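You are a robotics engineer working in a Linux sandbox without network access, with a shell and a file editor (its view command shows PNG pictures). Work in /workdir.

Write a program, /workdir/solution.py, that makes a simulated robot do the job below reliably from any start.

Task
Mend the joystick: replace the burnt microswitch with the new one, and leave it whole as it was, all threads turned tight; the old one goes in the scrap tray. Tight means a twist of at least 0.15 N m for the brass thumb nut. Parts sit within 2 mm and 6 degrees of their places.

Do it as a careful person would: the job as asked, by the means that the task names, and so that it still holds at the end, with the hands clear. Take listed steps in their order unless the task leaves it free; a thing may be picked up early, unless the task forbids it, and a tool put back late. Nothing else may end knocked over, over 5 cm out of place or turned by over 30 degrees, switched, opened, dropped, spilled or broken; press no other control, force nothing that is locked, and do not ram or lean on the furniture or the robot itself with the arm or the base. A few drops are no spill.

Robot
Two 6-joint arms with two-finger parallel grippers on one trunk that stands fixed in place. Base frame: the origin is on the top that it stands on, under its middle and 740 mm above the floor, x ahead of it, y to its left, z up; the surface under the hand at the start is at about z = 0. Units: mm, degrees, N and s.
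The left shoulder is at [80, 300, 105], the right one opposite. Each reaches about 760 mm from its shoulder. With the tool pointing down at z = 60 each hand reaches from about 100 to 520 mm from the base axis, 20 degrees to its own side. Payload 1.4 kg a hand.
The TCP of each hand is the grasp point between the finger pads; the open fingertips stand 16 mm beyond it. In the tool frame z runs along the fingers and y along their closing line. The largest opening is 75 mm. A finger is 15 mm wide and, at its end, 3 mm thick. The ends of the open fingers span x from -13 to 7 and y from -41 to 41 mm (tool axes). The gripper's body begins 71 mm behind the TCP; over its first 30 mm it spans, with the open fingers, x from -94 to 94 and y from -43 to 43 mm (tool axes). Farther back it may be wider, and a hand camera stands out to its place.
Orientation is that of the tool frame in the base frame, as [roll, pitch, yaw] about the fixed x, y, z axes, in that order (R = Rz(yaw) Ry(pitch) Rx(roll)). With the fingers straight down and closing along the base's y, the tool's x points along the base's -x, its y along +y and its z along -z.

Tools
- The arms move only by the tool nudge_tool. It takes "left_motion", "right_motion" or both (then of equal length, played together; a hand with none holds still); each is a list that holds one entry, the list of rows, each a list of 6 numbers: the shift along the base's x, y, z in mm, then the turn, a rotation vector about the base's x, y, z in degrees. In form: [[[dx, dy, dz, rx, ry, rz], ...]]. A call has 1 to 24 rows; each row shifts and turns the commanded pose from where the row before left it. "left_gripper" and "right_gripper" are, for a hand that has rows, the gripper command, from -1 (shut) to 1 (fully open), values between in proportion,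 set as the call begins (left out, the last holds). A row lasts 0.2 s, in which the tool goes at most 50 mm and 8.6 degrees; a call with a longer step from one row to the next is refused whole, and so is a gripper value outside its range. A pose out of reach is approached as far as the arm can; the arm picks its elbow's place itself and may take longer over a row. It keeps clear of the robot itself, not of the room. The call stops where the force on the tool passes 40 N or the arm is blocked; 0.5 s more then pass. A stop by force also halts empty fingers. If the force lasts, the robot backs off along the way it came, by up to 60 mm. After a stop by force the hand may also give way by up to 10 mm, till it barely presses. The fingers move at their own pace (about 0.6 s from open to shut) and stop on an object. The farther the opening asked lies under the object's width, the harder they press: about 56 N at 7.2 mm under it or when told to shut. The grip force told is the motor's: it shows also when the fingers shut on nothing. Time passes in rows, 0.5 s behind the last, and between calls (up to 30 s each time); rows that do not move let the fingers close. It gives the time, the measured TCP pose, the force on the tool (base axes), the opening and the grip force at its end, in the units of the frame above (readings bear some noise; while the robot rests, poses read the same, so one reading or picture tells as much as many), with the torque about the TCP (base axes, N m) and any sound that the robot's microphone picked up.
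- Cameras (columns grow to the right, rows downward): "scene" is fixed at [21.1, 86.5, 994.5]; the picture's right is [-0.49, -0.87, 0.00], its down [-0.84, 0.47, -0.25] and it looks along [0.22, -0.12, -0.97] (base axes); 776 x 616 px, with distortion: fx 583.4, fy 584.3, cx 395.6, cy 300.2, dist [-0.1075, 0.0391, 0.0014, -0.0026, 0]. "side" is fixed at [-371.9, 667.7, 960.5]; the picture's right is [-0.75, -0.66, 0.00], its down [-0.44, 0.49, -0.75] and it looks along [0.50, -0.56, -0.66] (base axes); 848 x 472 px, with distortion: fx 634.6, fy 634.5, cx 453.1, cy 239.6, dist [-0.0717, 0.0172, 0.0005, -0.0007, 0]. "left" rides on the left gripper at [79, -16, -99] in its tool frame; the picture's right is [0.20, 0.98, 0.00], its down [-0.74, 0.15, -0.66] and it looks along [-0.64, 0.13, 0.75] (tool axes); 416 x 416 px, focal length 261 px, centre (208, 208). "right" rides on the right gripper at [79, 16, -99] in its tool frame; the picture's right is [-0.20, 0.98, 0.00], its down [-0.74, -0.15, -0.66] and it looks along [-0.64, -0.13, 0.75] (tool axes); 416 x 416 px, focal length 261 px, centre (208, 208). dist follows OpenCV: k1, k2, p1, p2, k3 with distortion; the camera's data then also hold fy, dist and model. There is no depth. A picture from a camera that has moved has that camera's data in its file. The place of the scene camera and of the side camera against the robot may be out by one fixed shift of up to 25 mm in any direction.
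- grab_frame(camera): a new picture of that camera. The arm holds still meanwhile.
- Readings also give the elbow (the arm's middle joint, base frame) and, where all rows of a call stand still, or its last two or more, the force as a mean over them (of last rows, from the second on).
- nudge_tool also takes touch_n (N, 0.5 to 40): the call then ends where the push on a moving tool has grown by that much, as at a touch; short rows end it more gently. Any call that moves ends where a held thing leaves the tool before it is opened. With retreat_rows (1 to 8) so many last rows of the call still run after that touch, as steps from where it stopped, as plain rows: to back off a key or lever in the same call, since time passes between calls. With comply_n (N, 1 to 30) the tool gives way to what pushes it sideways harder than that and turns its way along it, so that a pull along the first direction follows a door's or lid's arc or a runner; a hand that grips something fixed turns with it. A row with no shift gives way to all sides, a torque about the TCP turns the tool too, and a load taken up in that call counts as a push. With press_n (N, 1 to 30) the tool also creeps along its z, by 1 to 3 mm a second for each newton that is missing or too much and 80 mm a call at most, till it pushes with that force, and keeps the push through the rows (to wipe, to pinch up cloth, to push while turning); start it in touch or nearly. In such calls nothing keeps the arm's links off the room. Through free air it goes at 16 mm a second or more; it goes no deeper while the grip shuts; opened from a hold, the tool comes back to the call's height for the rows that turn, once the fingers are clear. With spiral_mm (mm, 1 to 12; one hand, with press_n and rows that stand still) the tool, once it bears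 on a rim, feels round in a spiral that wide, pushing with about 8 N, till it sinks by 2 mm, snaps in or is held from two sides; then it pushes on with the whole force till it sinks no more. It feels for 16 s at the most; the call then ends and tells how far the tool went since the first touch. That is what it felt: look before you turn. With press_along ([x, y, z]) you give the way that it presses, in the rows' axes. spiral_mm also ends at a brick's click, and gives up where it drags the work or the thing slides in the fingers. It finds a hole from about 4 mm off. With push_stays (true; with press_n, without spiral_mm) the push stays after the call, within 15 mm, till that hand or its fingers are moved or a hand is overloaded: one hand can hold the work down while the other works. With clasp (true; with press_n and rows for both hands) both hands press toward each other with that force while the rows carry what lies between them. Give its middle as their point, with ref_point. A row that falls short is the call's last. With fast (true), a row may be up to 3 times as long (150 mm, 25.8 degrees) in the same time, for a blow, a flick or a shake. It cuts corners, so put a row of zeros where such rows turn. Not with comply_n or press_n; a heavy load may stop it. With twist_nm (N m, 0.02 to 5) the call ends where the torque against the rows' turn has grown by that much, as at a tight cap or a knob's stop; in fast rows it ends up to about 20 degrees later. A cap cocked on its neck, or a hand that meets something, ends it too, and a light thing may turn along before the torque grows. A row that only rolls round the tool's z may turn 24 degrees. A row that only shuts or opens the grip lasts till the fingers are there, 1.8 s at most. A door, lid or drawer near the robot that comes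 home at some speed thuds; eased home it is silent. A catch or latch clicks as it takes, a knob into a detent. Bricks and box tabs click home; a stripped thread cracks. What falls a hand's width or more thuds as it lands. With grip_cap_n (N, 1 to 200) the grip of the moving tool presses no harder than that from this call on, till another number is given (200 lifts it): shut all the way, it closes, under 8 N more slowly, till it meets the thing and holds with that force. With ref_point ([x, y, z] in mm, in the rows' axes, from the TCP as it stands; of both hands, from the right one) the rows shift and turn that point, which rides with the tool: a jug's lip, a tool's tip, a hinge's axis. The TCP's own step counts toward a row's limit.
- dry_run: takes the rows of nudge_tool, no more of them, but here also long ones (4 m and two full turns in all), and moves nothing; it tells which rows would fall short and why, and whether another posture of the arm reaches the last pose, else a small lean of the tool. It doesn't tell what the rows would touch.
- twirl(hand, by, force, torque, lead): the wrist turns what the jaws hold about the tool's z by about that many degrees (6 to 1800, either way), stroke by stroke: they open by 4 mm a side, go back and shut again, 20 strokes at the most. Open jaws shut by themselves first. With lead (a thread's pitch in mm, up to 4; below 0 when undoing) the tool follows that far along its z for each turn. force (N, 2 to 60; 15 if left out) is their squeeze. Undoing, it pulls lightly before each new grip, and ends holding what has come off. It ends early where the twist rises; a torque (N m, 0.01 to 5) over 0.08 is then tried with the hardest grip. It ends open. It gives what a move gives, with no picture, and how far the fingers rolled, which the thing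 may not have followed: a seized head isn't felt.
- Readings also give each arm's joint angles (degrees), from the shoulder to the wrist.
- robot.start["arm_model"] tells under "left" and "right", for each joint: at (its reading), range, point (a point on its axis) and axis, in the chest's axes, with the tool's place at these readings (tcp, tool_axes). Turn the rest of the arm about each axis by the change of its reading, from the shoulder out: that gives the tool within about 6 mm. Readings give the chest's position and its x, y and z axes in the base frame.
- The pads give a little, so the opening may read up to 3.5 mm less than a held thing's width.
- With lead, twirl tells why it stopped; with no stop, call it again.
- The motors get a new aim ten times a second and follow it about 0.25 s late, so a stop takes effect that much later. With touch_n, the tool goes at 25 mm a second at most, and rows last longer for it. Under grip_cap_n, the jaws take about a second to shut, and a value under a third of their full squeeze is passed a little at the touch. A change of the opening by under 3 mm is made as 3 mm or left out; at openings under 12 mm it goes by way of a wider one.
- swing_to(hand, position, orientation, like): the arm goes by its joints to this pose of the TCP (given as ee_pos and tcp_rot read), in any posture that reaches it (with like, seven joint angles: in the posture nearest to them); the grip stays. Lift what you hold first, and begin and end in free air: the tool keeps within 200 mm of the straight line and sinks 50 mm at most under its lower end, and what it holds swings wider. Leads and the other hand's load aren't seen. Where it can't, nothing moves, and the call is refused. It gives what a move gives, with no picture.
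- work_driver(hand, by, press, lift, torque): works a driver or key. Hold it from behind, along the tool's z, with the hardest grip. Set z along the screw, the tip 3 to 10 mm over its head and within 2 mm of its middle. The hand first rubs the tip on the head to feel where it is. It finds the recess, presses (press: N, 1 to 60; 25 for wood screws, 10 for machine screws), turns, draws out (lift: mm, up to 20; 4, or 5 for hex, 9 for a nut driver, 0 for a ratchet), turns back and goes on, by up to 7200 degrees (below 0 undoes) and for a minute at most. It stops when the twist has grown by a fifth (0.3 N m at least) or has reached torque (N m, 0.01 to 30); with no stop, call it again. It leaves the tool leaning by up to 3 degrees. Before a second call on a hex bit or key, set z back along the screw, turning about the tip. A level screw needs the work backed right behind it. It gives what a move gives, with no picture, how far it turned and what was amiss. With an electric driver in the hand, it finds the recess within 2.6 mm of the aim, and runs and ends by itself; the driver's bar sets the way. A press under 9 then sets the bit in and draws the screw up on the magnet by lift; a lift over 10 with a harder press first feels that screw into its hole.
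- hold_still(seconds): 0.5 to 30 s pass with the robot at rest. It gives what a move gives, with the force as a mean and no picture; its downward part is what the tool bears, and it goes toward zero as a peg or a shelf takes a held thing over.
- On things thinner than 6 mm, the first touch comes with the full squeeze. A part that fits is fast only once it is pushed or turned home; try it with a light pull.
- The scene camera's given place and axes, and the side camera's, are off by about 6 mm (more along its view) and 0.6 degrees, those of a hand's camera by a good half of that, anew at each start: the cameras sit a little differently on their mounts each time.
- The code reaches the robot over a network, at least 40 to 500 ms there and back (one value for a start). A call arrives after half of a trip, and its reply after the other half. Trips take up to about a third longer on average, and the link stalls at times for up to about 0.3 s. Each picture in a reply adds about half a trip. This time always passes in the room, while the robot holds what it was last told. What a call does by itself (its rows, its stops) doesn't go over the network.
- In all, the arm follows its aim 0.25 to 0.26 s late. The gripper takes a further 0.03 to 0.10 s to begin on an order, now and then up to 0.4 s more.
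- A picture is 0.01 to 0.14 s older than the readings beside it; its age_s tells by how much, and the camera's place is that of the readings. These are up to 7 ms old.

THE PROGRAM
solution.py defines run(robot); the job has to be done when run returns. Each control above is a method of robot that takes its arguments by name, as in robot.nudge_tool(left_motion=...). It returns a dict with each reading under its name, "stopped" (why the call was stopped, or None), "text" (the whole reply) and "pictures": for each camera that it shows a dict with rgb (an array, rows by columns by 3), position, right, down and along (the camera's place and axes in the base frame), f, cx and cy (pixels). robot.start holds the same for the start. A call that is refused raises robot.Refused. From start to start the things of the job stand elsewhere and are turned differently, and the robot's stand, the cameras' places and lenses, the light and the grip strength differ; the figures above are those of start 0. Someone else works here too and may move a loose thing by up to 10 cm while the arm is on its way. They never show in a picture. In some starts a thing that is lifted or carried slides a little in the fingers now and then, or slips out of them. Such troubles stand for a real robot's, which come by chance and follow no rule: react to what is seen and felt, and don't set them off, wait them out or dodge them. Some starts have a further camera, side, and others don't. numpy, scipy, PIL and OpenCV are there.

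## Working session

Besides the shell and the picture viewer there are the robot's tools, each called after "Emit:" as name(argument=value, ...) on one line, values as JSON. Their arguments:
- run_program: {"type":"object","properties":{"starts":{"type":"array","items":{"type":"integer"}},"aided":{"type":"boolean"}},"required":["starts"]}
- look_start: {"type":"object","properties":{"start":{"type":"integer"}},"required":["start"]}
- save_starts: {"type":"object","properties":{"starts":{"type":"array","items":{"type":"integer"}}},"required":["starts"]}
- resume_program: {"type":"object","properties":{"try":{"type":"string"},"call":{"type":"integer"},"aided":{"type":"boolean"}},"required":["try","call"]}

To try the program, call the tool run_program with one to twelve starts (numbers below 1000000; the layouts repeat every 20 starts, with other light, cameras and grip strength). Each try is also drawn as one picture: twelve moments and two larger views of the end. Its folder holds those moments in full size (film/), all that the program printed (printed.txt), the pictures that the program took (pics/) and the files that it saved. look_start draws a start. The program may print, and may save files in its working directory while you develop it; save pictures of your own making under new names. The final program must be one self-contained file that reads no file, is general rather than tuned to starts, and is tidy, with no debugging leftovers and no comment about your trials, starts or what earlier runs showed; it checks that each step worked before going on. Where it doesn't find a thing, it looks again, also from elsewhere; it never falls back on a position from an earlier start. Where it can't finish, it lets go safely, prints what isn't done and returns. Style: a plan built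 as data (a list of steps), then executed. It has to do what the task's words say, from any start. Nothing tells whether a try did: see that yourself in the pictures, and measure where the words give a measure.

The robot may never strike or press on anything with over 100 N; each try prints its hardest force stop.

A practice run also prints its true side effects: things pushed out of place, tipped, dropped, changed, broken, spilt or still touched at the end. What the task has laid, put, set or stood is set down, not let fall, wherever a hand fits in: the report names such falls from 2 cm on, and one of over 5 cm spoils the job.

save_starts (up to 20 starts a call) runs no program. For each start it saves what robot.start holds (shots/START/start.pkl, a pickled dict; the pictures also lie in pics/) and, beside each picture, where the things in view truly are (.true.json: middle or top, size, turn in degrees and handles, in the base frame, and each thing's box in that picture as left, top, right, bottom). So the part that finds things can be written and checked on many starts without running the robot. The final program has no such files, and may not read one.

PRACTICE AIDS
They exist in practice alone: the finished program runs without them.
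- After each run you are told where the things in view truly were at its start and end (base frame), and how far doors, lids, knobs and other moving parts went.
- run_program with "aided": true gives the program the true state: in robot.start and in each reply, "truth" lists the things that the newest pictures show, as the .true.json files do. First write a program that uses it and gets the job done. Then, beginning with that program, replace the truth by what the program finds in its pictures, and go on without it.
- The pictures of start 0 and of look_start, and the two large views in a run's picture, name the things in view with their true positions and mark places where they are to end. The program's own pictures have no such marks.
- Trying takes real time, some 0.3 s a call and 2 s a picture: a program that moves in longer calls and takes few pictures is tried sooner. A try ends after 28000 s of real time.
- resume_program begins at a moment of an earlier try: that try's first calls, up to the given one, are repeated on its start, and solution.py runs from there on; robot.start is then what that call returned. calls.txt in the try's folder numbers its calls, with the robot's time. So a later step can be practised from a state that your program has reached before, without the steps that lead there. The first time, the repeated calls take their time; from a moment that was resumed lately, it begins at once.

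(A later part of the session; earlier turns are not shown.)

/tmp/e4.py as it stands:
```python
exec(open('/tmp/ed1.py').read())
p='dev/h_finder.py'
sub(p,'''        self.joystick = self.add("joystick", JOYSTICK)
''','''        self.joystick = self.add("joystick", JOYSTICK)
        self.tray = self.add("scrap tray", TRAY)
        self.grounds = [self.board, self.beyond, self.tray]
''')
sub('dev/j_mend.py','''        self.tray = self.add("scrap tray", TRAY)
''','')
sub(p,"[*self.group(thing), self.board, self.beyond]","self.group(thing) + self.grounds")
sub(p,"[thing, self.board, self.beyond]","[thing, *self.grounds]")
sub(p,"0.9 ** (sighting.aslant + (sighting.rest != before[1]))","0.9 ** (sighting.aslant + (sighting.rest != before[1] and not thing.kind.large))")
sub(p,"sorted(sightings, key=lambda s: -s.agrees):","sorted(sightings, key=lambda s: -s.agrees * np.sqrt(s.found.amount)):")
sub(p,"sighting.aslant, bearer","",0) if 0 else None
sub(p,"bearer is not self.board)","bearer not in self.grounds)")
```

```bash
cd /workdir; cat dev/j_mend.py dev/k_plan.py; cat tools/e4.py
```

```text
# ---------------------------------------------------------------- the work on the joystick

NUT_GRIP = TIP + NUT.tip_gap             # of the TCP over a nut's underside
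THREAD = STUD_TOP - 0.5 - NUT_SEAT       # how far a nut goes from free to tight
TIGHT = 0.15                             # N m
FEELING = ((0, 0), (0, 0), (0, 1.3), (0, -1.3), (1.3, 0), (-1.3, 0))   # shifts, in the tool's axes, of one try after another


class Mender(Carrier):
    def __init__(self, robot):
        super().__init__(robot)
        self.add("new switch", SWITCH)
        for name, kind, z in (("link board", LINK, LINK_SEAT), ("gate plate", GATE, GATE_SEAT), ("dust guard", GUARD, GUARD_SEAT)):
            self.add(name, kind, flat(0, 0, z), self.joystick)
        for name, side in (("left nut", 1), ("right nut", -1)):
            self.add(name, NUT, flat(0, side * STUD_Y, NUT_SEAT), self.joystick)

    def named(self, name):
        return next(thing for thing in self.things if thing.name == name)

    def seat_of(self, part):
        return self.joystick.true_pose() @ part.seat

    # --- looking over the work

    def survey(self):
        """Look round with both hands, and then closely at the joystick, the tray and the new switch."""
        for hand in self.hands:
            hand.find_mount(hand.look())
            self.go(hand, self.station(hand, STATIONS[0]), None, 35)
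        pictures = [hand.look() for hand in self.hands]
        for hand, picture in zip(self.hands, pictures):
            hand.find_mount(picture)
        self.map_board(pictures)
        wanted = (self.joystick, self.tray, self.named("new switch"))
        sightings = [max((s for hand, picture in zip(self.hands, pictures) for s in self.spot(hand, picture, thing)),
                         key=lambda s: s.agrees, default=None) for thing in wanted]
        for thing, sighting in zip(wanted, sightings):
            thing.place = sighting and sighting.T
        for thing, sighting in zip(wanted, sightings):
            if not (sighting and self.close_look(thing, sighting)):
                self.find(thing)

    def review(self):
        """See from both sides that the nuts are down on the guard."""
        for nut in map(self.named, ("left nut", "right nut")):
            self.locate(nut)
            hand, top = self.nut_hand(nut)[0], nut.heart()[:3, 3]
            if nut.bearer is self.joystick and self.over(hand, top, hand.bearing(top), 50):
                self.gauge(hand, nut)
            if nut.bearer is not self.joystick or nut.place[2, 3] > NUT_SEAT + 1.5:
                self.tighten(nut)
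                raise Trouble(f"the {nut.name} was not down on the guard")

    def recover(self):
        """After a trouble, open fingers that carry nothing, and draw a hand up from whatever it is close to."""
        for hand in self.hands:
            self.shunned.append(hand.true_pose())
            if hand.held is None and hand.squeeze >= 2.5:
                hand.jaws(hand.width + 14)
            if self.clearance(hand, hand.q, hand.width) < 5:
                hand.line(raised(hand.true_pose(), 15), 5, free=False)

    def let_go(self):
        for hand in self.hands:
            if hand.held:
                self.park(hand.held)

    def withdraw(self):
        for hand in self.hands:
            self.rest(hand)

    # --- plates and switches

    def park(self, part):
        """Take a part out and lay it on the board."""
        self.find(self.joystick)
        self.locate(part)
        if part.bearer or part.footing(part.place)[2, 3] > BOARD_TOP + 1.5 or tilt_of(part.footing(part.place)) > 3:
            self.set_down(part, self.fetch(part, lambda: self.free_places(part, self.joystick.place[:2, 3]), room=8))

    def identify(self, new):
        """Tell the burnt switch from the sound ones by its colour; its seat is the new switch's."""
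        self.find(self.joystick)
        hand = min(self.hands, key=lambda hand: hand.distance(self.joystick.place[:3, 3]))
        votes = np.zeros(len(SWITCH_SEATS))
        for turn in (0, 50, -50):
            middle = self.joystick.heart()[:3, 3]
            if not self.over(hand, middle, hand.bearing(middle) + turn, 55):
                continue
            picture = self.watch(hand, self.joystick)
            for k, seat in enumerate(SWITCH_SEATS):
                T, others = inv(hand.camera()) @ self.joystick.place @ seat, sum(self.scenery(hand), [])
                burnt, sound = (paint_share(paint(picture, [(kind.shape, T)], others)) for kind in (BURNT_SWITCH, SWITCH))
                votes[k] += burnt - sound
            if votes.max() > 0.15 and np.sort(votes)[-2] < 0:
                for k, seat in enumerate(SWITCH_SEATS):
                    name, kind = ("burnt switch", BURNT_SWITCH) if k == votes.argmax() else ("sound switch", SWITCH)
                    self.add(name, kind, seat, self.joystick)
                new.seat = SWITCH_SEATS[votes.argmax()]
                return
        raise Trouble("no switch looks burnt")

    def scrap(self, part):
        """Take a part out and lay it in the scrap tray."""
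        self.find(self.joystick)
        self.find(self.tray)
        self.locate(part)
        if part.bearer is None and np.all(np.abs(apply(inv(self.tray.place), part.heart()[:3, 3])) < (40, 30, 19)):
            return
        goal = self.fetch(part, lambda: [(0, self.tray.place @ flat(0, 0, TRAY_FLOOR, yaw) @ part.kind.lying(part.rest))
                                         for yaw in range(0, 360, 15)])
        hand, goal = part.bearer, inv(self.tray.place) @ goal
        self.travel(hand, raised(self.tray.place @ goal @ inv(part.place), 40))
        self.watch(hand, self.tray)
        hand.line(raised(self.tray.place @ goal @ inv(part.place), 26), 8)
        self.release(hand, None, self.lower(hand, self.tray.place @ goal), (1.5, 1.5, 0.3, 0.1, 0.1, 2))
        hand.line(raised(hand.true_pose(), 14), 8)
        self.watch(hand, part)

    def aim(self, hand, part):
        picture = self.watch(hand, self.joystick)
        self.watch_held(hand, picture)

    def mount(self, part):
        """Lower a part over its studs or pegs, on to its seat."""
        self.find(self.joystick)
        turns = (0, 180)[:1 + (part.kind.symmetry == 180)]
        self.set_right(part)
        goal = self.fetch(part, lambda: [(turn, self.seat_of(part) @ flat(0, 0, 0, turn)) for turn in turns], plain=True)
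        part.seat = inv(self.joystick.place) @ goal
        hand, entry = part.bearer, self.headroom(part, goal) - 5

        def tool(height, shift=(0, 0), turn=0):
            T = raised(self.seat_of(part), height) @ flat(0, 0, 0, turn) @ inv(part.place)
            return moved(T, flat(0, 0, 0, heading(T))[:3, :2] @ shift)

        self.travel(hand, tool(entry + 12))
        self.aim(hand, part)
        for shift in FEELING:
            self.line_up(hand, part, lambda: tool(entry + 3, shift))
            if self.sink(hand, tool(entry - 5.5, shift), 3.5) and self.work_down(hand, tool, entry):
                self.release(hand, self.joystick, self.seat_of(part))
                return self.check_seated(hand, part)
            self.belief.loosen(self.joystick.span, 3 * CREEP)
            hand.line(tool(entry + 9), 4, free=False)
            self.aim(hand, part)
        raise Trouble(f"the {part.name} does not go down on to its seat")

    def work_down(self, hand, tool, entry):
        """Take the held part down its studs or pegs. Where it binds, ease it up and bring it down again with a shake."""
        def height():
            return hand.true_pose()[2, 3] - tool(0)[2, 3]

        for k in range(9):
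            went = self.sink(hand, tool(max(height() - 11, -3)), 4)
            if height() < 1.3:
                return True
            if height() > entry - 1.5:
                return False
            if not went:
                top, angles = min(height() + 2.5, entry - 2), 2.4 * k + 1.25 * np.arange(18)
                poses = [tool(top - 0.45 * row, 1.3 * np.array([np.cos(a), np.sin(a)]), 0.7 * np.sin(0.6 * a))
                         for row, a in enumerate(angles)]
                hand.follow(hand.joints_along([tool(top), *poses]), free=False)
        return False

    def line_up(self, hand, part, goal):
        """Come down to a goal again and again, till the held part's holes are in line."""
        for _ in range(5):
            hand.come_down(goal())
            self.aim(hand, part)
            miss = gap(goal(), hand.true_pose())
            if norm(miss[:2]) + 0.006 * max(part.kind.size) * abs(miss[5]) < 0.75:
                return

    def check_seated(self, hand, part):
        self.belief.loosen(self.joystick.span, 3 * CREEP)
        found = self.match(hand, self.watch(hand, self.joystick), [part], (1.5, 1.5, 1.5, 2, 2, 3))
        if not found.good or norm(found.step[:3]) > 1.9 or norm(found.step[3:]) > 4.5:
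            part.lose()
            raise Trouble(f"the {part.name} does not sit in its place")

    # --- thumb nuts

    def locate(self, part):
        """Make sure of a part's place. A nut that is found upright over a stud may be on its thread."""
        lost = part.lost
        super().locate(part)
        if lost and part.kind is NUT:
            miss = gap(part.place, self.seat_of(part))
            if norm(miss[:2]) < 15 and tilt_of(part.place) < 12 and miss[2] > -10:
                part.hand_to(self.joystick, raised(self.seat_of(part), THREAD - 1))

    def nut_hand(self, nut):
        """The hand that stands most upright over a nut's stud, and the two headings between which it can roll there."""
        point = raised(self.seat_of(nut), THREAD + NUT_GRIP)[:3, 3]
        for give in (0.3, 2, 4, NUT.give - 1):
            for hand in sorted(self.hands, key=lambda hand: hand.distance(point)):
                yaws = [yaw for yaw in hand.bearing(point) + np.arange(-124, 125, 4)
                        if hand.joints_for(tool_at(point, yaw), give=give, margin=3.5) is not None]
                if len(yaws) > 45:
                    return hand, yaws[0] + give, yaws[-1] - give
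        raise Trouble(f"no hand reaches the {nut.name}")

    def on_nut(self, nut, yaw, height=0.0):
        """The tool's pose round a nut on its stud."""
        return tool_at(raised(self.joystick.true_pose() @ nut.place, NUT_GRIP + height)[:3, 3], yaw)

    def gauge(self, hand, nut):
        """See that a nut is on its stud, and how high."""
        found = self.match(hand, self.watch(hand, self.joystick), [nut], (0.8, 0.8, 3, 0.7, 0.7, 0))
        if not found.good:
            nut.lose()
            raise Trouble(f"the {nut.name} is not on its stud")
        if abs(found.step[2]) > 1.5:
            nut.place[2, 3] = np.clip(nut.place[2, 3] + found.step[2], NUT_SEAT, NUT_SEAT + THREAD)

    def straddle(self, hand, nut, yaw):
        """Bring the open fingers down on both sides of a nut."""
        self.travel(hand, self.on_nut(nut, yaw, 18), NUT.size[0] + NUT.room)
        self.gauge(hand, nut)
        self.reach_round(hand, self.joystick, lambda: self.on_nut(nut, yaw), NUT.size[2] - 2)

    def leave(self, hand):
        """Open the fingers round a nut and draw them up."""
        hand.jaws(NUT.size[0] + NUT.room)
        hand.line(raised(hand.true_pose(), 18), 6, free=False)

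    def stroke(self, hand, nut, start, end, squeeze=None, press=0.0):
        """Roll round a nut's axis. With a squeeze the nut comes along its thread. Tells whether the hand got round."""
        rise = (end - start) / 360 * PITCH if squeeze else 0.0
        poses = [self.on_nut(nut, start + (end - start) * s, rise * s - press) for s in eased(int(abs(end - start) / 20) + 1)]
        opening = NUT.size[0] + (-squeeze if squeeze else NUT.room)
        if not hand.follow(hand.joints_along(poses), free=not squeeze, wait=1, opening=opening, fast=True):
            if rise < 0 and nut.place[2, 3] < NUT_SEAT + 2:
                return False
            raise Trouble(f"the hand was stopped in turning the {nut.name}")
        if squeeze:
            self.check_hold(hand, nut)
            nut.place[2, 3] = np.clip(nut.place[2, 3] + rise, NUT_SEAT, NUT_SEAT + THREAD)
        return True

    def check_hold(self, hand, nut):
        if hand.squeeze < 4 or abs(hand.width - NUT.size[0]) > 3.6:
            raise Trouble(f"the fingers have no hold on the {nut.name}")

    def comes_off(self, hand, nut, yaw):
        """Pull lightly on the gripped nut, a little further each time, till it shows whether the thread holds."""
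        level = self.on_nut(nut, yaw)[2, 3]
        for height, least in ((4, 1.0), (7.5, 3.0), (11, 6.0)):
            hand.line(self.on_nut(nut, yaw, height), 2.5, free=False)
            self.check_hold(hand, nut)
            if hand.true_pose()[2, 3] - level < least and (height > 4 or hand.force[2] < -2.8):
                hand.line(self.on_nut(nut, yaw), free=False)
                return False
        return True

    def unscrew(self, nut):
        """Turn a nut off its stud and lay it on the board."""
        self.find(self.joystick)
        self.locate(nut)
        if nut.bearer is self.joystick:
            hand, low, high = self.nut_hand(nut)
            self.straddle(hand, nut, low)
            for count in range(20):
                self.stroke(hand, nut, low, high, 7 if count == 0 else 3)
                if nut.place[2, 3] > NUT_SEAT + THREAD - 1.2 and self.comes_off(hand, nut, high):
                    break
                self.stroke(hand, nut, high, low)
                if count % 3 == 0:
                    self.watch(hand, self.joystick)
            else:
                raise Trouble(f"the {nut.name} does not come off")
            nut.hand_to(hand, flat(*raised(hand.true_pose(), -NUT_GRIP)[:3, 3], heading(hand.true_pose()) - 90))
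        self.park(nut)

    def start_nut(self, nut, hand, low, high):
        """Set a nut on its stud and turn it till the thread holds it against a pull."""
        self.set_right(nut)
        self.fetch(nut, lambda: [(0, self.seat_of(nut) @ flat(0, 0, THREAD, yaw)) for yaw in range(0, 360, 30)], [hand], plain=True)

        def tool(height):
            T = tool_at((0, 0, 0), high)
            return moved(T, raised(self.seat_of(nut), THREAD + height)[:3, 3] - apply(T, nut.place[:3, 3]))

        for _ in range(4):
            self.travel(hand, tool(10))
            self.aim(hand, nut)
            for _ in range(2):
                hand.come_down(tool(4))
            hand.line(tool(-4), 2, free=False, steady=True)
            grip = nut.place
            nut.hand_to(self.joystick, raised(self.seat_of(nut), THREAD))
            self.stroke(hand, nut, high, low, 3, press=3)
            if not self.comes_off(hand, nut, low):
                return
            nut.hand_to(hand, hand.true_pose() @ grip)
        raise Trouble(f"the thread does not take the {nut.name}")

    def screw_on(self, nut):
        """Run a nut down its stud."""
        self.find(self.joystick)
        self.locate(nut)
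        hand, low, high = self.nut_hand(nut)
        if nut.bearer is self.joystick:
            self.straddle(hand, nut, low)
        else:
            self.start_nut(nut, hand, low, high)
        for count in range(int((nut.place[2, 3] - NUT_SEAT) / PITCH * 360 / (high - low)) + 1):
            self.stroke(hand, nut, low, high)
            if count % 3 == 0:
                self.watch(hand, self.joystick)
            if not self.stroke(hand, nut, high, low, 3, press=3 * (nut.place[2, 3] > NUT_SEAT + THREAD - 1.3)):
                break
        self.leave(hand)

    def tighten(self, nut):
        """Turn a nut with the hardest grip till, for a good way, it has borne more than the twist that is asked."""
        self.find(self.joystick)
        if nut.bearer is not self.joystick or nut.place[2, 3] > NUT_SEAT + 2:
            self.screw_on(nut)
        hand, low, high = self.nut_hand(nut)
        start = min((low + high) / 2 + 60, high)
        for _ in range(8):
            self.straddle(hand, nut, start)
            hand.jaws(0)
            twists = []
            for yaw in np.arange(start - 12, low, -12):
                hand.follow(hand.joints_along([self.on_nut(nut, yaw + back) for back in (8, 3, 0)]), free=False)
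                self.check_hold(hand, nut)
                twists.append(hand.twist)
                if sum(twist > 1.35 * TIGHT for twist in twists) >= 5 and max(twists[-2:]) > 1.7 * TIGHT:
                    return self.leave(hand)
            self.leave(hand)
        raise Trouble(f"the {nut.name} does not get tight")
# ---------------------------------------------------------------- the plan

PLAN = [
    ("survey", None, "look over the bench"),
    ("unscrew", "left nut", "take off the left thumb nut"),
    ("unscrew", "right nut", "take off the right thumb nut"),
    ("park", "dust guard", "lift off the dust guard"),
    ("park", "gate plate", "lift off the gate plate"),
    ("park", "link board", "lift off the link board"),
    ("identify", "new switch", "tell which switch is burnt"),
    ("scrap", "burnt switch", "lay the burnt switch in the scrap tray"),
    ("mount", "new switch", "put in the new switch"),
    ("mount", "link board", "put back the link board"),
    ("mount", "gate plate", "put back the gate plate"),
    ("mount", "dust guard", "put back the dust guard"),
    ("screw_on", "right nut", "screw on the right thumb nut"),
    ("screw_on", "left nut", "screw on the left thumb nut"),
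    ("tighten", "left nut", "tighten the left thumb nut"),
    ("tighten", "right nut", "tighten the right thumb nut"),
    ("review", None, "look over the result"),
    ("withdraw", None, "take the hands clear"),
]
TRIES = 5


def attempt(mender, skill, name, troubles):
    """Do a step, again if need be. Tells whether it is done."""
    for _ in range(TRIES):
        try:
            getattr(mender, skill)(*([mender.named(name)] if name else []))
            return True
        except troubles as trouble:
            print(f"Trouble: {trouble}.")
        try:
            mender.recover()
        except troubles as trouble:
            print(f"Trouble: {trouble}.")
    return False


def run(robot):
    mender, troubles = Mender(robot), (Trouble, robot.Refused)
    for k, (skill, name, _) in enumerate(PLAN):
        if not attempt(mender, skill, name, troubles):
            for skill in ("let_go", "withdraw"):
                attempt(mender, skill, None, troubles)
            print("Not done:", "; ".join(words for _, _, words in PLAN[k:]))
            return
    print("The joystick is mended.")
# start//100: 1 plain run, 2 run with the fingers opened on the way (recovery test), 3 nut turn-overs, 4 plate flips
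exec(open('/workdir/tools/xp.py').read())
_plain=_run
def tries(b,f,*a):
    for i in range(3):
        try: return f(*a)
        except Trouble as e: print('Trouble:',e); b.recover()
def turn(b,L,part,ends,key):
    tries(b,b.turn_over,part,ends)
    P,rest=part.true_pose(),part.rest
    tries(b,b.find,part)
    print('RESULT',part.name,'expected',rest,P[:3,3].round(),'found',part.rest,part.place[:3,3].round(),part.lost,last_truth(L,key))
def with_drops(L,n):
    rng=np.random.default_rng(n); names=['left nut','right nut','dust guard','gate plate','link board','burnt switch','new switch']
    todo={(k,ph) for k in names for ph in ((0,1) if 'switch' not in k else (0,)) if rng.random()<RATE}; print('DROPS',todo)
    real=Log.__getattr__(L,'nudge_tool'); grip={}
    def nudge(**k):
        h=next(h for h in CUR['b'].hands if h.name+'_motion' in k); g=h.name+'_gripper'; grip[g]=k.get(g,grip.get(g)); w=where()
        key=h.held and (h.held.name,int('switch' not in h.held.name and CUR['b'].named('new switch').seat is not None)); rows=k[h.name+'_motion'][0]
        if key in todo and len(rows)>3 and ('/go/' in w or ('/pick/line' in w and rng.random()<.2)):
            todo.remove(key); j=rng.integers(1,len(rows)); M=h.name+'_motion'
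            r=real(**{M:[rows[:j]]}); print('DROP',key,'#%d'%len(L.log),r[h.name+'_ee_pos'])
            real(**{M:[[[0]*6]],g:min(grip[g]+.5,1)}); real(**{M:[rows[j:]]})
            r=real(**{M:[[[0]*6]],g:grip[g]}); return r
        return real(**k)
    L.nudge_tool=nudge; _plain(L)
RATE=.33
wrapm(Finder,'find',after=lambda r,b,t: t.kind.leans and 'truth' in b.hands[0].robot.start and b.hands[0].robot.log[-1][0]=='grab_frame' and 'close_look' in SHOTS[-1]['tag'] and SHOTS[-1]['n']==len(b.hands[0].robot.log) and not SHOTS[-1].get('told') and (SHOTS[-1].update(told=1) or print('FOUND',t.name,t.heart()[:3,3].round(),'rest',t.rest,'tilt',round(tilt_of(t.footing(t.place))),[x for x in last_truth(b.hands[0].robot,'') if norm(np.array(x[1])-t.heart()[:3,3])<35])))
def _run(L):
    n=start_number(); kind=n//100%10
    if kind==1: return _plain(L)
    if kind==2: return with_drops(L,n)
    b=Mender(L); tries(b,b.survey)
    if kind==3:
        s=b.named('left nut'); tries(b,b.unscrew,s)
        for sense in (-1,1,-1,1):
            for i in range(4):
                r=wrap(s.rest-90*sense); turn(b,L,s,[(180 if r==-180 else int(r),10*sense)],'brass')
    if kind==4:
        for k in ('left nut','right nut'): tries(b,b.unscrew,b.named(k))
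        g=b.named('dust guard')
        for i in range(2): tries(b,b.park,g); tries(b,b.mount,g)
        for k in ('dust guard','gate plate','link board'): tries(b,b.park,b.named(k))
        for k in ('link board','dust guard','gate plate'):
            for i in range(2): r=180-b.named(k).rest; turn(b,L,b.named(k),[(r,66),(r,-66)],k[:4])
MINUTES=45
```

```bash
cd /workdir; cat dev/g_bench.py dev/i_carry.py
```

```text
# ---------------------------------------------------------------- what stands where

SIGHT_NOISE = np.diag([0.15] * 3 + [0.05] * 3) ** 2
CREEP = np.array([0.3, 0.3, 0, 0, 0, 0.1])      # what a loose thing may move between two looks
SHOVE = np.array([3.0, 3.0, 0, 0, 0, 2.0])      # and when it has been pushed or put down
REST = ((210, 430, 190), -40)                   # place and heading of the left tool; the right one's are mirrored
STATIONS = (((230, 290, 200), -90), ((230, 110, 200), -90), ((170, 170, 200), -15), ((330, 130, 190), -110),
            ((200, 230, 200), 50), ((130, 120, 200), -110))   # likewise, to look round from


class Thing:
    """A rigid thing. Its place is given in the frame of what bears it: a hand, another thing or the room."""

    def __init__(self, belief, name, kind, place=None, bearer=None):
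        self.belief, self.name, self.kind, self.shape = belief, name, kind, kind.shape
        self.place, self.bearer, self.lost = place, bearer, place is None
        self.seat, self.rest = place.copy() if bearer else None, 0
        self.span = belief.enrol(self, np.zeros((6, 6)))

    def true_pose(self):
        return self.place if self.bearer is None else self.bearer.true_pose() @ self.place

    def heart(self):
        return self.true_pose() @ pose(self.shape.heart)

    def base(self):
        """The thing that it is part of, else itself."""
        return self.bearer if isinstance(self.bearer, Thing) else self

    def placed(self):
        return self.base().place is not None

    def hand_to(self, bearer, T=None, doubt=np.zeros(6)):
        T = self.true_pose() if T is None else T
        if isinstance(self.bearer, Hand):
            self.bearer.held = None
        if isinstance(bearer, Hand):
            bearer.held = self
        self.bearer, self.place = bearer, T if bearer is None else inv(bearer.true_pose()) @ T
        self.lost = False
        self.belief.loosen(self.span, self.telling(doubt), kept=0.0)

    def lose(self):
        """It is no longer where it was; it may have fallen straight down."""
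        self.hand_to(None, flat(*self.true_pose()[:2, 3], BOARD_TOP) @ self.kind.lying(self.rest))
        self.lost = True

    def height(self):
        return self.kind.extent(self.rest)[2]

    def footing(self, T):
        """The frame of the ground under it, if it lies at this pose."""
        return T @ inv(self.kind.lying(self.rest))

    def telling(self, doubt):
        """A doubt in the axes of its footing, put in its own; nothing shows the turn of a round thing."""
        axes = np.abs(self.kind.lying(self.rest)[:3, :3]) if self.rest else np.eye(3)
        return (np.reshape(doubt, (2, 3)) @ axes).ravel() * [1, 1, 1, 1, 1, self.kind.symmetry > 0]

    def adjust(self, step):
        if step.any():
            self.place = self.place @ pose(self.shape.heart) @ pose(step[:3], step[3:]) @ pose(-self.shape.heart)


class Bench:
    """The two hands and the things round them: sees them and keeps clear of them."""

    def __init__(self, robot):
        self.belief = Belief()
        self.hands = [Hand(robot, name, self.belief) for name in HANDS]
        self.things = []
        self.add("robot's stand", STAND, np.eye(4))

    def add(self, *arguments):
        self.things.append(Thing(self.belief, *arguments))
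        return self.things[-1]

    def other(self, hand):
        return self.hands[hand is self.hands[0]]

    def group(self, thing):
        return [thing] + [t for t in self.things if t.bearer is thing]

    # --- seeing

    def scenery(self, hand, left_out=()):
        """The other things as this hand's camera sees them: those that stand, and those that go with the hand."""
        to_camera = inv(hand.camera())
        rest = [t for t in self.things if t not in left_out and t.placed() and not t.base().lost]
        standing = [(t.shape, to_camera @ t.true_pose()) for t in rest if t.bearer is not hand]
        carried = [(t.shape, to_camera @ t.true_pose()) for t in rest if t.bearer is hand]
        return standing + [(WHOLE_HAND, to_camera @ self.other(hand).true_pose())], hand.own_parts() + carried

    def match(self, hand, picture, group, doubt):
        """Fit things that move as one with the first of them; the doubt is in its axes, about its heart."""
        frame = group[0].heart()
        parts = [(t.shape, inv(frame) @ t.true_pose()) for t in group]
        doubt = np.diag(np.square(group[0].telling(doubt))) if np.ndim(doubt) == 1 else doubt
        return fit(picture, parts, inv(hand.camera()) @ frame, doubt, *self.scenery(hand, group))

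    def colours(self, hand, picture, thing, T=None):
        """How well the picture shows a thing's colours at a pose."""
        T = thing.true_pose() if T is None else T
        return paint(picture, [(thing.shape, inv(hand.camera()) @ T)], sum(self.scenery(hand, [thing]), []))

    def rates(self, hand, thing):
        """How a standing thing would seem to move for each error that the belief holds."""
        rates = np.zeros((6, len(self.belief.doubt)))
        rates[:, hand.span] = -np.linalg.solve(carry(thing.heart(), hand.true_pose()[:3, 3]), hand.error_rates())
        rates[:, thing.span] = np.eye(6)
        return rates

    def sight(self, hand, thing, picture):
        """Fit a standing thing with all that it bears, and learn from it."""
        self.belief.loosen(thing.span, thing.telling(CREEP))
        rates = self.rates(hand, thing)
        doubt = 2 * rates @ self.belief.doubt @ rates.T + np.diag([1.0] * 3 + [0.3] * 3) ** 2
        found = self.match(hand, picture, self.group(thing), doubt)
        if found.good:
            self.learn(hand, thing, found)
        return found.good

    def learn(self, hand, thing, found):
        """Share what a fit tells between the thing's pose and the arm's error; a surprise is put down to the thing."""
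        rates = self.rates(hand, thing)
        for again in (True, False):
            spread = self.belief.doubt @ rates.T
            together = rates @ spread + SIGHT_NOISE
            blend = np.linalg.inv(np.eye(6) + found.sureness @ together)
            pull = blend @ found.told
            if not again or pull @ together @ pull < 20:
                break
            self.belief.loosen(thing.span, thing.telling(SHOVE))
        for member in self.belief.members:
            member.adjust(spread[member.span] @ pull)
        self.belief.doubt -= spread @ blend @ found.sureness @ spread.T
        self.belief.doubt = (self.belief.doubt + self.belief.doubt.T) / 2

    def watch(self, hand, thing):
        """Look at a standing thing, which has to be where it is believed to be."""
        for _ in range(2):
            picture = hand.look()
            if self.sight(hand, thing, picture):
                return picture
            self.belief.loosen(thing.span, thing.telling(SHOVE))
        thing.lost = True
        raise Trouble(f"the {thing.name} is not where it was")

    def watch_held(self, hand, picture):
        """Correct the pose of the held part in the hand; it may have slid or swung between the pads."""
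        part = hand.held
        axes = block_diag(*[part.place[:3, :3]] * 2)
        round_one = part.kind.symmetry == 0
        firm = (0.8, 0.3, 0.3, 0.3, 0.4, 0.7 * (not round_one))
        slid = (3.0, 0.4, 3.0, 0.5, 5.0, 1.0 * (not round_one))
        found, wider = (self.match(hand, picture, [part], axes.T @ np.diag(np.square(d)) @ axes) for d in (firm, slid))
        if wider.good and wider.share > found.share + 0.08:
            found = wider
        if found.good:
            part.adjust(found.step)
        return found.good

    # --- keeping clear

    def clearance(self, hand, q, opening, left_out=(), load=True):
        """How far the hand at these joint readings, with what it holds, stays from everything else."""
        points = hand_hull(opening)
        if load and hand.held:
            points = np.vstack([points, apply(hand.held.place, hand.held.shape.mid)])
        points = apply(hand.true_pose(q), points)
        standing = [(t.shape, t.true_pose()) for t in self.things if t.placed() and t is not hand.held and t not in left_out]
        standing.append((WHOLE_HAND, self.station(self.other(hand))))
        return min(points[:, 2].min(), hand.body_room(q), *(shape.distance(apply(inv(T), points)) for shape, T in standing))

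    def station(self, hand, station=REST):
        (x, y, z), yaw = station
        return tool_at((x, hand.side * y, z), hand.side * yaw, 10)

    def route(self, hand, goal, opening, give):
        """The lowest way up, across and down that keeps clear, as joint readings."""
        end = hand.joints_for(goal, give=give)
        if end is None:
            raise Trouble(f"the {hand.name} arm does not reach")
        ends = [(hand.true_pose(q), self.clearance(hand, q, opening), [q]) for q in (hand.q, end)]

        def lack(a, b):
            """How much room is lacking between two postures, over what their ends leave."""
            count = int(np.abs(b - a)[:4].max() / 2.5 + np.abs(b - a)[5] / 12) + 3
            way = np.linspace(a, b, count)[1:]
            need = [min(14, *(room - 2 + 0.25 * norm(gap(T, E)[:2]) + 0.04 * abs(T - E)[2, 3] for E, room, _ in ends))
                    for T in map(hand.true_pose, way)]
            return max(n - self.clearance(hand, q, opening) for n, q in zip(need, way))

        def crossings(a, b, round_about):
            """The straight way between two postures, and then ways that bend aside."""
            yield [a, b]
            for far, share, turn in product((45, 90) * round_about, (0.35, 0.65), (0, 90, 180, 270)):
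                q = a + share * (b - a)
                q = hand.joints_for(moved(hand.true_pose(q), far * flat(0, 0, 0, turn)[:3, 0]), q, give=35)
                if q is not None:
                    yield [a, q, b]

        best, upright = (np.inf, None), 0.0
        for height in (0, 60, 95, 130, 155, 180, 205, 230):
            for T, _, steps in ends:
                q = hand.joints_for(raised(T, height - T[2, 3]), steps[-1], give=35) if T[2, 3] < height - 3 else None
                if q is not None:
                    upright = max(upright, lack(steps[-1], q))
                    steps.append(q)
            up, down = ends[0][2], ends[1][2][::-1]
            for across in crossings(up[-1], down[0], height > 200):
                offer = max(upright, *map(lack, across, across[1:])), (up[:-1] + across + down[1:])[1:]
                best = min(best, offer, key=lambda offer: offer[0])
                if best[0] <= min(upright, 8):
                    return best[1]
        if best[0] > 8:
            raise Trouble(f"no clear way for the {hand.name} arm")
        return best[1]

    def travel(self, hand, goal, opening=None, give=15):
        """Take a hand to a pose, after the other one has gone to its rest."""
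        self.rest(self.other(hand))
        self.go(hand, goal, opening, give)

    def rest(self, hand):
        if norm(gap(hand.true_pose(), self.station(hand))[:3]) > 30:
            self.go(hand, self.station(hand), None, 35)

    def go(self, hand, goal, opening, give):
        for _ in range(2):
            if hand.sweep(self.route(hand, goal, max(hand.width, opening or 0), give), opening=opening):
                return
        raise Trouble(f"the {hand.name} arm was stopped on its way")


# ---------------------------------------------------------------- picking up and setting down

SQUEEZE = 3.5      # by which the jaws are told to shut further than the part lets them


@dataclass
class Grip:
    T: np.ndarray      # the tool's pose in the part's frame
    widths: tuple      # what the part may measure between the pads, the most first
    opening: float
    cost: float = 0.0


def grips(part, awkward):
    """The plain ways to hold a part; or the awkward ones, for tight spots and for turning it over."""
    kind, ground = part.kind, part.kind.lying(part.rest)
    sides = {-90: 0, 90: 60 * (kind.symmetry == 360)} if kind.symmetry else dict.fromkeys(range(0, 360, 30), 0)
    sides.update({0: 500, 180: 500} if kind.across else {})
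    leans = (10, 25, -10, -25, 40, -40) if awkward else kind.leans
    shifts = (0, 40, -40) if awkward and kind.large else (0,)
    rooms = (kind.room, 6) if awkward else (kind.room,)
    tip_gap = max(2.4, part.height() / 2 - 4) if part.rest else kind.tip_gap
    for (rank, lean), (side, cost), shift, room in product(enumerate(leans), sides.items(), shifts, rooms):
        closing = ground @ flat(0, 0, 0, side)[:, 1]
        if abs(closing[2]) < 0.1:
            T = tool_at((0, 0, 0), np.degrees(np.arctan2(closing[1], closing[0])) - 90, lean)
            T = moved(T, (0, shift, tip_gap + 5.7 * abs(np.sin(np.radians(lean)))) - apply(T, (0, 0, TIP)))
            widths = kind.across if kind.across and side % 180 == 0 else kind.size[:1]
            yield Grip(inv(ground) @ T, widths, widths[0] + room, cost + 40 * rank + abs(shift) + 20 * (kind.room - room))


def strain(hand, tools):
    """What speaks against poses of the tool: a long or very short reach, a wrist rolled far round, a sideways slant."""
    x, y = (tools[..., :2, 3] - hand.chain.points[0, :2]).T
    reach, roll, z = np.hypot(x, y), np.abs(wrap(heading(tools) - np.degrees(np.arctan2(y, x)))), tools[..., 2, 3]
    lowest = z + (tools[..., 2, :3] @ HAND_BODY.T).min(axis=-1)
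    return (np.where(z > 80, 1.4, 0.6) * np.maximum(reach - 290, 0) + np.maximum(190 - reach, 0) + 0.1 * roll
            + np.maximum(roll - 95, 0) + 1000 * np.abs(tools[..., 2, 1]) + np.where((lowest < BOARD_TOP + 8) | (reach > 510), np.inf, 0))


class Carrier(Finder):
    """Takes parts from place to place."""

    def __init__(self, robot):
        super().__init__(robot)
        self.shunned = []   # poses of the tools at which something went wrong

    def headroom(self, part, T):
        """How far a part has to go straight up from this pose to be free."""
        x, y, z = (inv(self.joystick.true_pose()) @ T)[:3, 3]
        if max(abs(x), abs(y)) < 60 and z > HOUSING_TOP - 5:
            slant = max(part.kind.size) / 2 * np.sin(np.radians(tilt_of(T)))
            return 5 + slant + (PEG_HEIGHT if part.kind.symmetry == 360 else max(STUD_TOP - z, 0))
        return 20.0

    def effort(self, hand, part, T, grip, room):
        """What speaks against a hand coming down with a grip on a part at this pose, that far from other things."""
        tool, give = T @ grip.T, part.kind.give if T[2, 3] > HOUSING_TOP else 0.3
        cost = strain(hand, tool)
        low = hand.joints_for(tool, give=give, margin=3) if cost < np.inf else None
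        high = None if low is None else hand.joints_for(raised(tool, self.headroom(part, T)), low, give=give + 1)
        if high is None or self.board.shape.distance(apply(inv(self.board.place) @ tool, hand_hull(grip.opening))) < 0.5:
            return np.inf
        low, high = (self.clearance(hand, q, grip.opening, [part, self.board], load=False) for q in (low, high))
        if min(low, high) < room:
            return np.inf
        shunned = sum(norm(gap(U, tool)[:3]) < 50 and norm(gap(U, tool)[3:]) < 7 for U in self.shunned)
        return cost + 8 * max(14 - high, 0) + 50 * shunned

    def way(self, part, goals, hands=None, room=0.8, start=None, awkward=False):
        """The best hand, grip and goal for taking a part to one of some goals (cost, pose); else None."""
        if start is None and isinstance(part.bearer, Hand):
            grip = Grip(inv(part.place), (), part.bearer.width + part.kind.room)
            holds = [(0, part.bearer, grip)] * (part.bearer in (hands or self.hands))
        else:
            start = part.true_pose() if start is None else start
            holds = [(grip.cost + self.effort(hand, part, start, grip, 0.8), hand, grip)
                     for hand in hands or self.hands for grip in grips(part, awkward)]
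        holds, best = [hold for hold in holds if hold[0] < np.inf], (np.inf, None)
        if not (holds and goals):
            return None
        prices, poses = map(np.array, zip(*goals))
        strains = np.array([strain(hand, poses @ grip.T) for _, hand, grip in holds])
        costs = np.array([hold[0] for hold in holds])[:, None] + prices + strains
        sample = np.unique(np.geomspace(1, max(np.isfinite(costs).sum(), 1), 400).round().astype(int)) - 1
        for i, j in zip(*np.unravel_index(np.argsort(costs, axis=None)[sample], costs.shape)):
            if costs[i, j] < best[0]:
                _, hand, grip = holds[i]
                cost = costs[i, j] - strains[i, j] + self.effort(hand, part, poses[j], grip, room)
                best = min(best, (cost, (hand, grip, poses[j])), key=lambda offer: offer[0])
        return best[1]

    def free_places(self, part, near, poses=None):
        """Where on the board a part would lie well apart from all else: (cost, pose), the nearest first and densest.

        The poses, over such a place, are for one that is not to lie as it does now.
        """
        sx, sy, _ = np.array(self.board.kind.size) / 2
        cells = apply(self.board.place, [(x, y, BOARD_TOP) for x in np.arange(-sx, sx, 12) for y in np.arange(-sy, sy, 15)])
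        others = [t for t in self.things if t.placed() and t.bearer is None and t not in (part, self.board, self.beyond)]
        spread = np.linspace(-0.5, 0.5, 7)
        footprint = np.array([(x, y, 0.5) for x in spread for y in spread]) * part.kind.size
        places, used = [], []
        for p in cells[np.argsort(norm(cells[:, :2] - near[:2], axis=1))]:
            if used and norm(used - p, axis=1).min() < 0.4 * len(used):
                continue
            free = [T for T in (flat(*p, yaw_of(self.board.place) + yaw) for yaw in range(0, 180, 45))
                    if self.on_board(apply(T, footprint)).min() > 10 and all(
                        t.shape.distance(apply(inv(t.true_pose()) @ T, footprint)) > (29 if t.kind.leans and not t.kind.large else 14)
                        for t in others)]
            used += [p] * bool(free)
            places += [(norm(p[:2] - near[:2]), T @ flat(0, 0, 0, turn) @ U)
                       for T, turn, U in product(free, (0, 180), poses or [part.kind.lying(part.rest)])]
        return places

    def open_spot(self, part):
        """A point on the board near a part, that both hands reach well."""
        return np.array([self.board.place[0, 3] - 60, np.clip(part.true_pose()[1, 3], -60, 60)])

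    def fetch(self, part, goals, hands=None, room=0.8, plain=False):
        """Get a part into a hand that can take it to one of the goals, if need be by way of the board."""
        def best(ends, hands=None, room=8, plain=False, start=None):
            ways = (self.way(part, ends, hands, room, start, awkward) for awkward in (False, True)[:2 - plain])
            return next(filter(None, ways), None)

        for _ in range(3):
            self.locate(part)
            ends = goals()
            way = best(ends, hands, room, plain)
            if way:
                self.pick(part, *way[:2])
                return way[2]
            halts = self.free_places(part, self.open_spot(part))[:100:5]
            relay = best(halts) and best([halt for halt in halts if best(ends, hands, room, plain, halt[1])])
            if not relay:
                break
            self.pick(part, *relay[:2])
            self.set_down(part, relay[2])
        raise Trouble(f"no hand can take the {part.name} to its place")

    def locate(self, part):
        self.find(part.base())

    def pick(self, part, hand, grip):
        if part.bearer is hand:
            return
        base = part.base()
        self.travel(hand, raised(part.true_pose() @ grip.T, part.height() + 12), grip.opening)
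        self.watch(hand, base)
        self.reach_round(hand, base, lambda: part.true_pose() @ grip.T, part.height())
        self.clasp(hand, part, grip)
        hand.line(raised(hand.true_pose(), self.headroom(part, part.true_pose())), 3.5, free=False)
        if not self.watch_held(hand, hand.look()):
            print(f"The {part.name} does not show clearly in the hand.")

    def reach_round(self, hand, thing, goal, height):
        """Bring the open fingers down round something of that height, to a goal that goes by a thing's place."""
        hand.come_down(raised(goal(), height + 1))
        for look in (True, True, False, False, False):
            hand.come_down(goal())
            if look:
                self.watch(hand, thing)
            miss = gap(goal(), hand.true_pose())
            if norm(miss[:2]) < 1.2 and abs(miss[2]) < 0.8:
                return

    def clasp(self, hand, part, grip):
        """Shut the jaws on a part; they bring it into their middle."""
        for width in grip.widths:
            hand.jaws(width - SQUEEZE)
            if hand.squeeze >= 4:
                break
        if hand.squeeze < 4 or hand.width > grip.widths[0] + 2:
            hand.jaws(grip.opening)
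            hand.line(raised(hand.true_pose(), part.height() + 10), 6, free=False)
            part.base().lost = True
            raise Trouble(f"the fingers missed the {part.name}")
        self.belief.loosen(part.base().span, part.base().telling(2 * CREEP))
        part.hand_to(hand)
        part.place[1, 3] -= apply(part.place, part.shape.heart)[1]

    def sink(self, hand, T, short):
        """Go gently down toward a pose. Tells whether the hand got to within that much of it."""
        hand.line(T, 2.5, free=False, steady=True)
        return hand.true_pose()[2, 3] - T[2, 3] < short

    def release(self, hand, bearer, T, doubt=np.zeros(6)):
        """Let go of the held part, which now lies at this pose, and draw the hand up."""
        part, tool = hand.held, hand.true_pose()
        hand.line(raised(tool, 0.3), free=False)
        part.hand_to(bearer, T, doubt)
        hand.jaws(hand.width + part.kind.room + 1)
        hand.line(raised(tool, part.height() + 12), 5, free=False)

    def lower(self, hand, T):
        """Bring the held part down on to a level top, to about this pose. Gives the pose that it gets to."""
        part = hand.held
        self.watch_held(hand, hand.look())
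        hand.line(raised(T @ inv(part.place), 4), 6)
        for depth in range(2, 14, 3):
            if not self.sink(hand, raised(T @ inv(part.place), -depth), 1.5):
                break
        return moved(T, gap(part.true_pose(), T) * (1, 1, 0, 0, 0, 1))

    def set_down(self, part, T):
        hand = part.bearer
        self.travel(hand, raised(T @ inv(part.place), 18))
        self.release(hand, None, self.lower(hand, T), (1.5, 1.5, 0.1, 0.1, 0.1, 1.5))
        self.watch(hand, part)

    # --- parts that have fallen over

    def set_right(self, part):
        """Turn a part back on to its underside, a face at a time."""
        step, tipped = (180, 66) if part.kind.large else (90, 10)
        for _ in range(5):
            self.locate(part)
            if not part.rest:
                return
            senses = (1, -1) if part.rest == 180 else (np.sign(part.rest),)
            self.turn_over(part, [(sense * (abs(part.rest) - step), sense * tipped) for sense in senses])
        raise Trouble(f"the {part.name} does not stay upright")

    def turn_over(self, part, ends):
        """Take a part with the tool leaning one way, and put it down with the tool leaning the other way.

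        The ends are the rests that it may go to, each with the angle by which the part is still tipped as it touches down.
        """
        poses = [part.kind.lying(*end) for end in ends]
        goal = self.fetch(part, lambda: self.free_places(part, self.open_spot(part), poses), room=8)
        hand, k = part.bearer, np.argmax([U[2, :3] @ goal[2, :3] for U in poses])
        self.travel(hand, raised(goal @ inv(part.place), 18))
        ground = self.lower(hand, goal) @ inv(poses[k])
        if part.kind.large:
            self.fold_down(hand, ground, *ends[k])
        part.rest = ends[k][0]
        self.release(hand, None, ground @ part.kind.lying(part.rest))
        part.lost = True

    def fold_down(self, hand, ground, rest, tipped):
        """Lay a plate down that stands on its far end, and let its near end swivel between the fingertips."""
        part, start = hand.held, hand.true_pose()
        tip = apply(inv(part.place), (0, 0, TIP - 2))
        upright = np.cross(start[:3, 2], -UP)
        poses = []
        for share in eased(20):
            T = pose(turn=unit(upright) * share * (180 - tilt_of(start) - 30)) @ start
            point = apply(ground @ part.kind.lying(rest, tipped * (1 - 0.88 * share)), tip) - 3 * UP
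            poses.append(moved(T, point - apply(T, (0, 0, TIP - 2))))
        hand.follow(hand.joints_along(poses), free=False)
```

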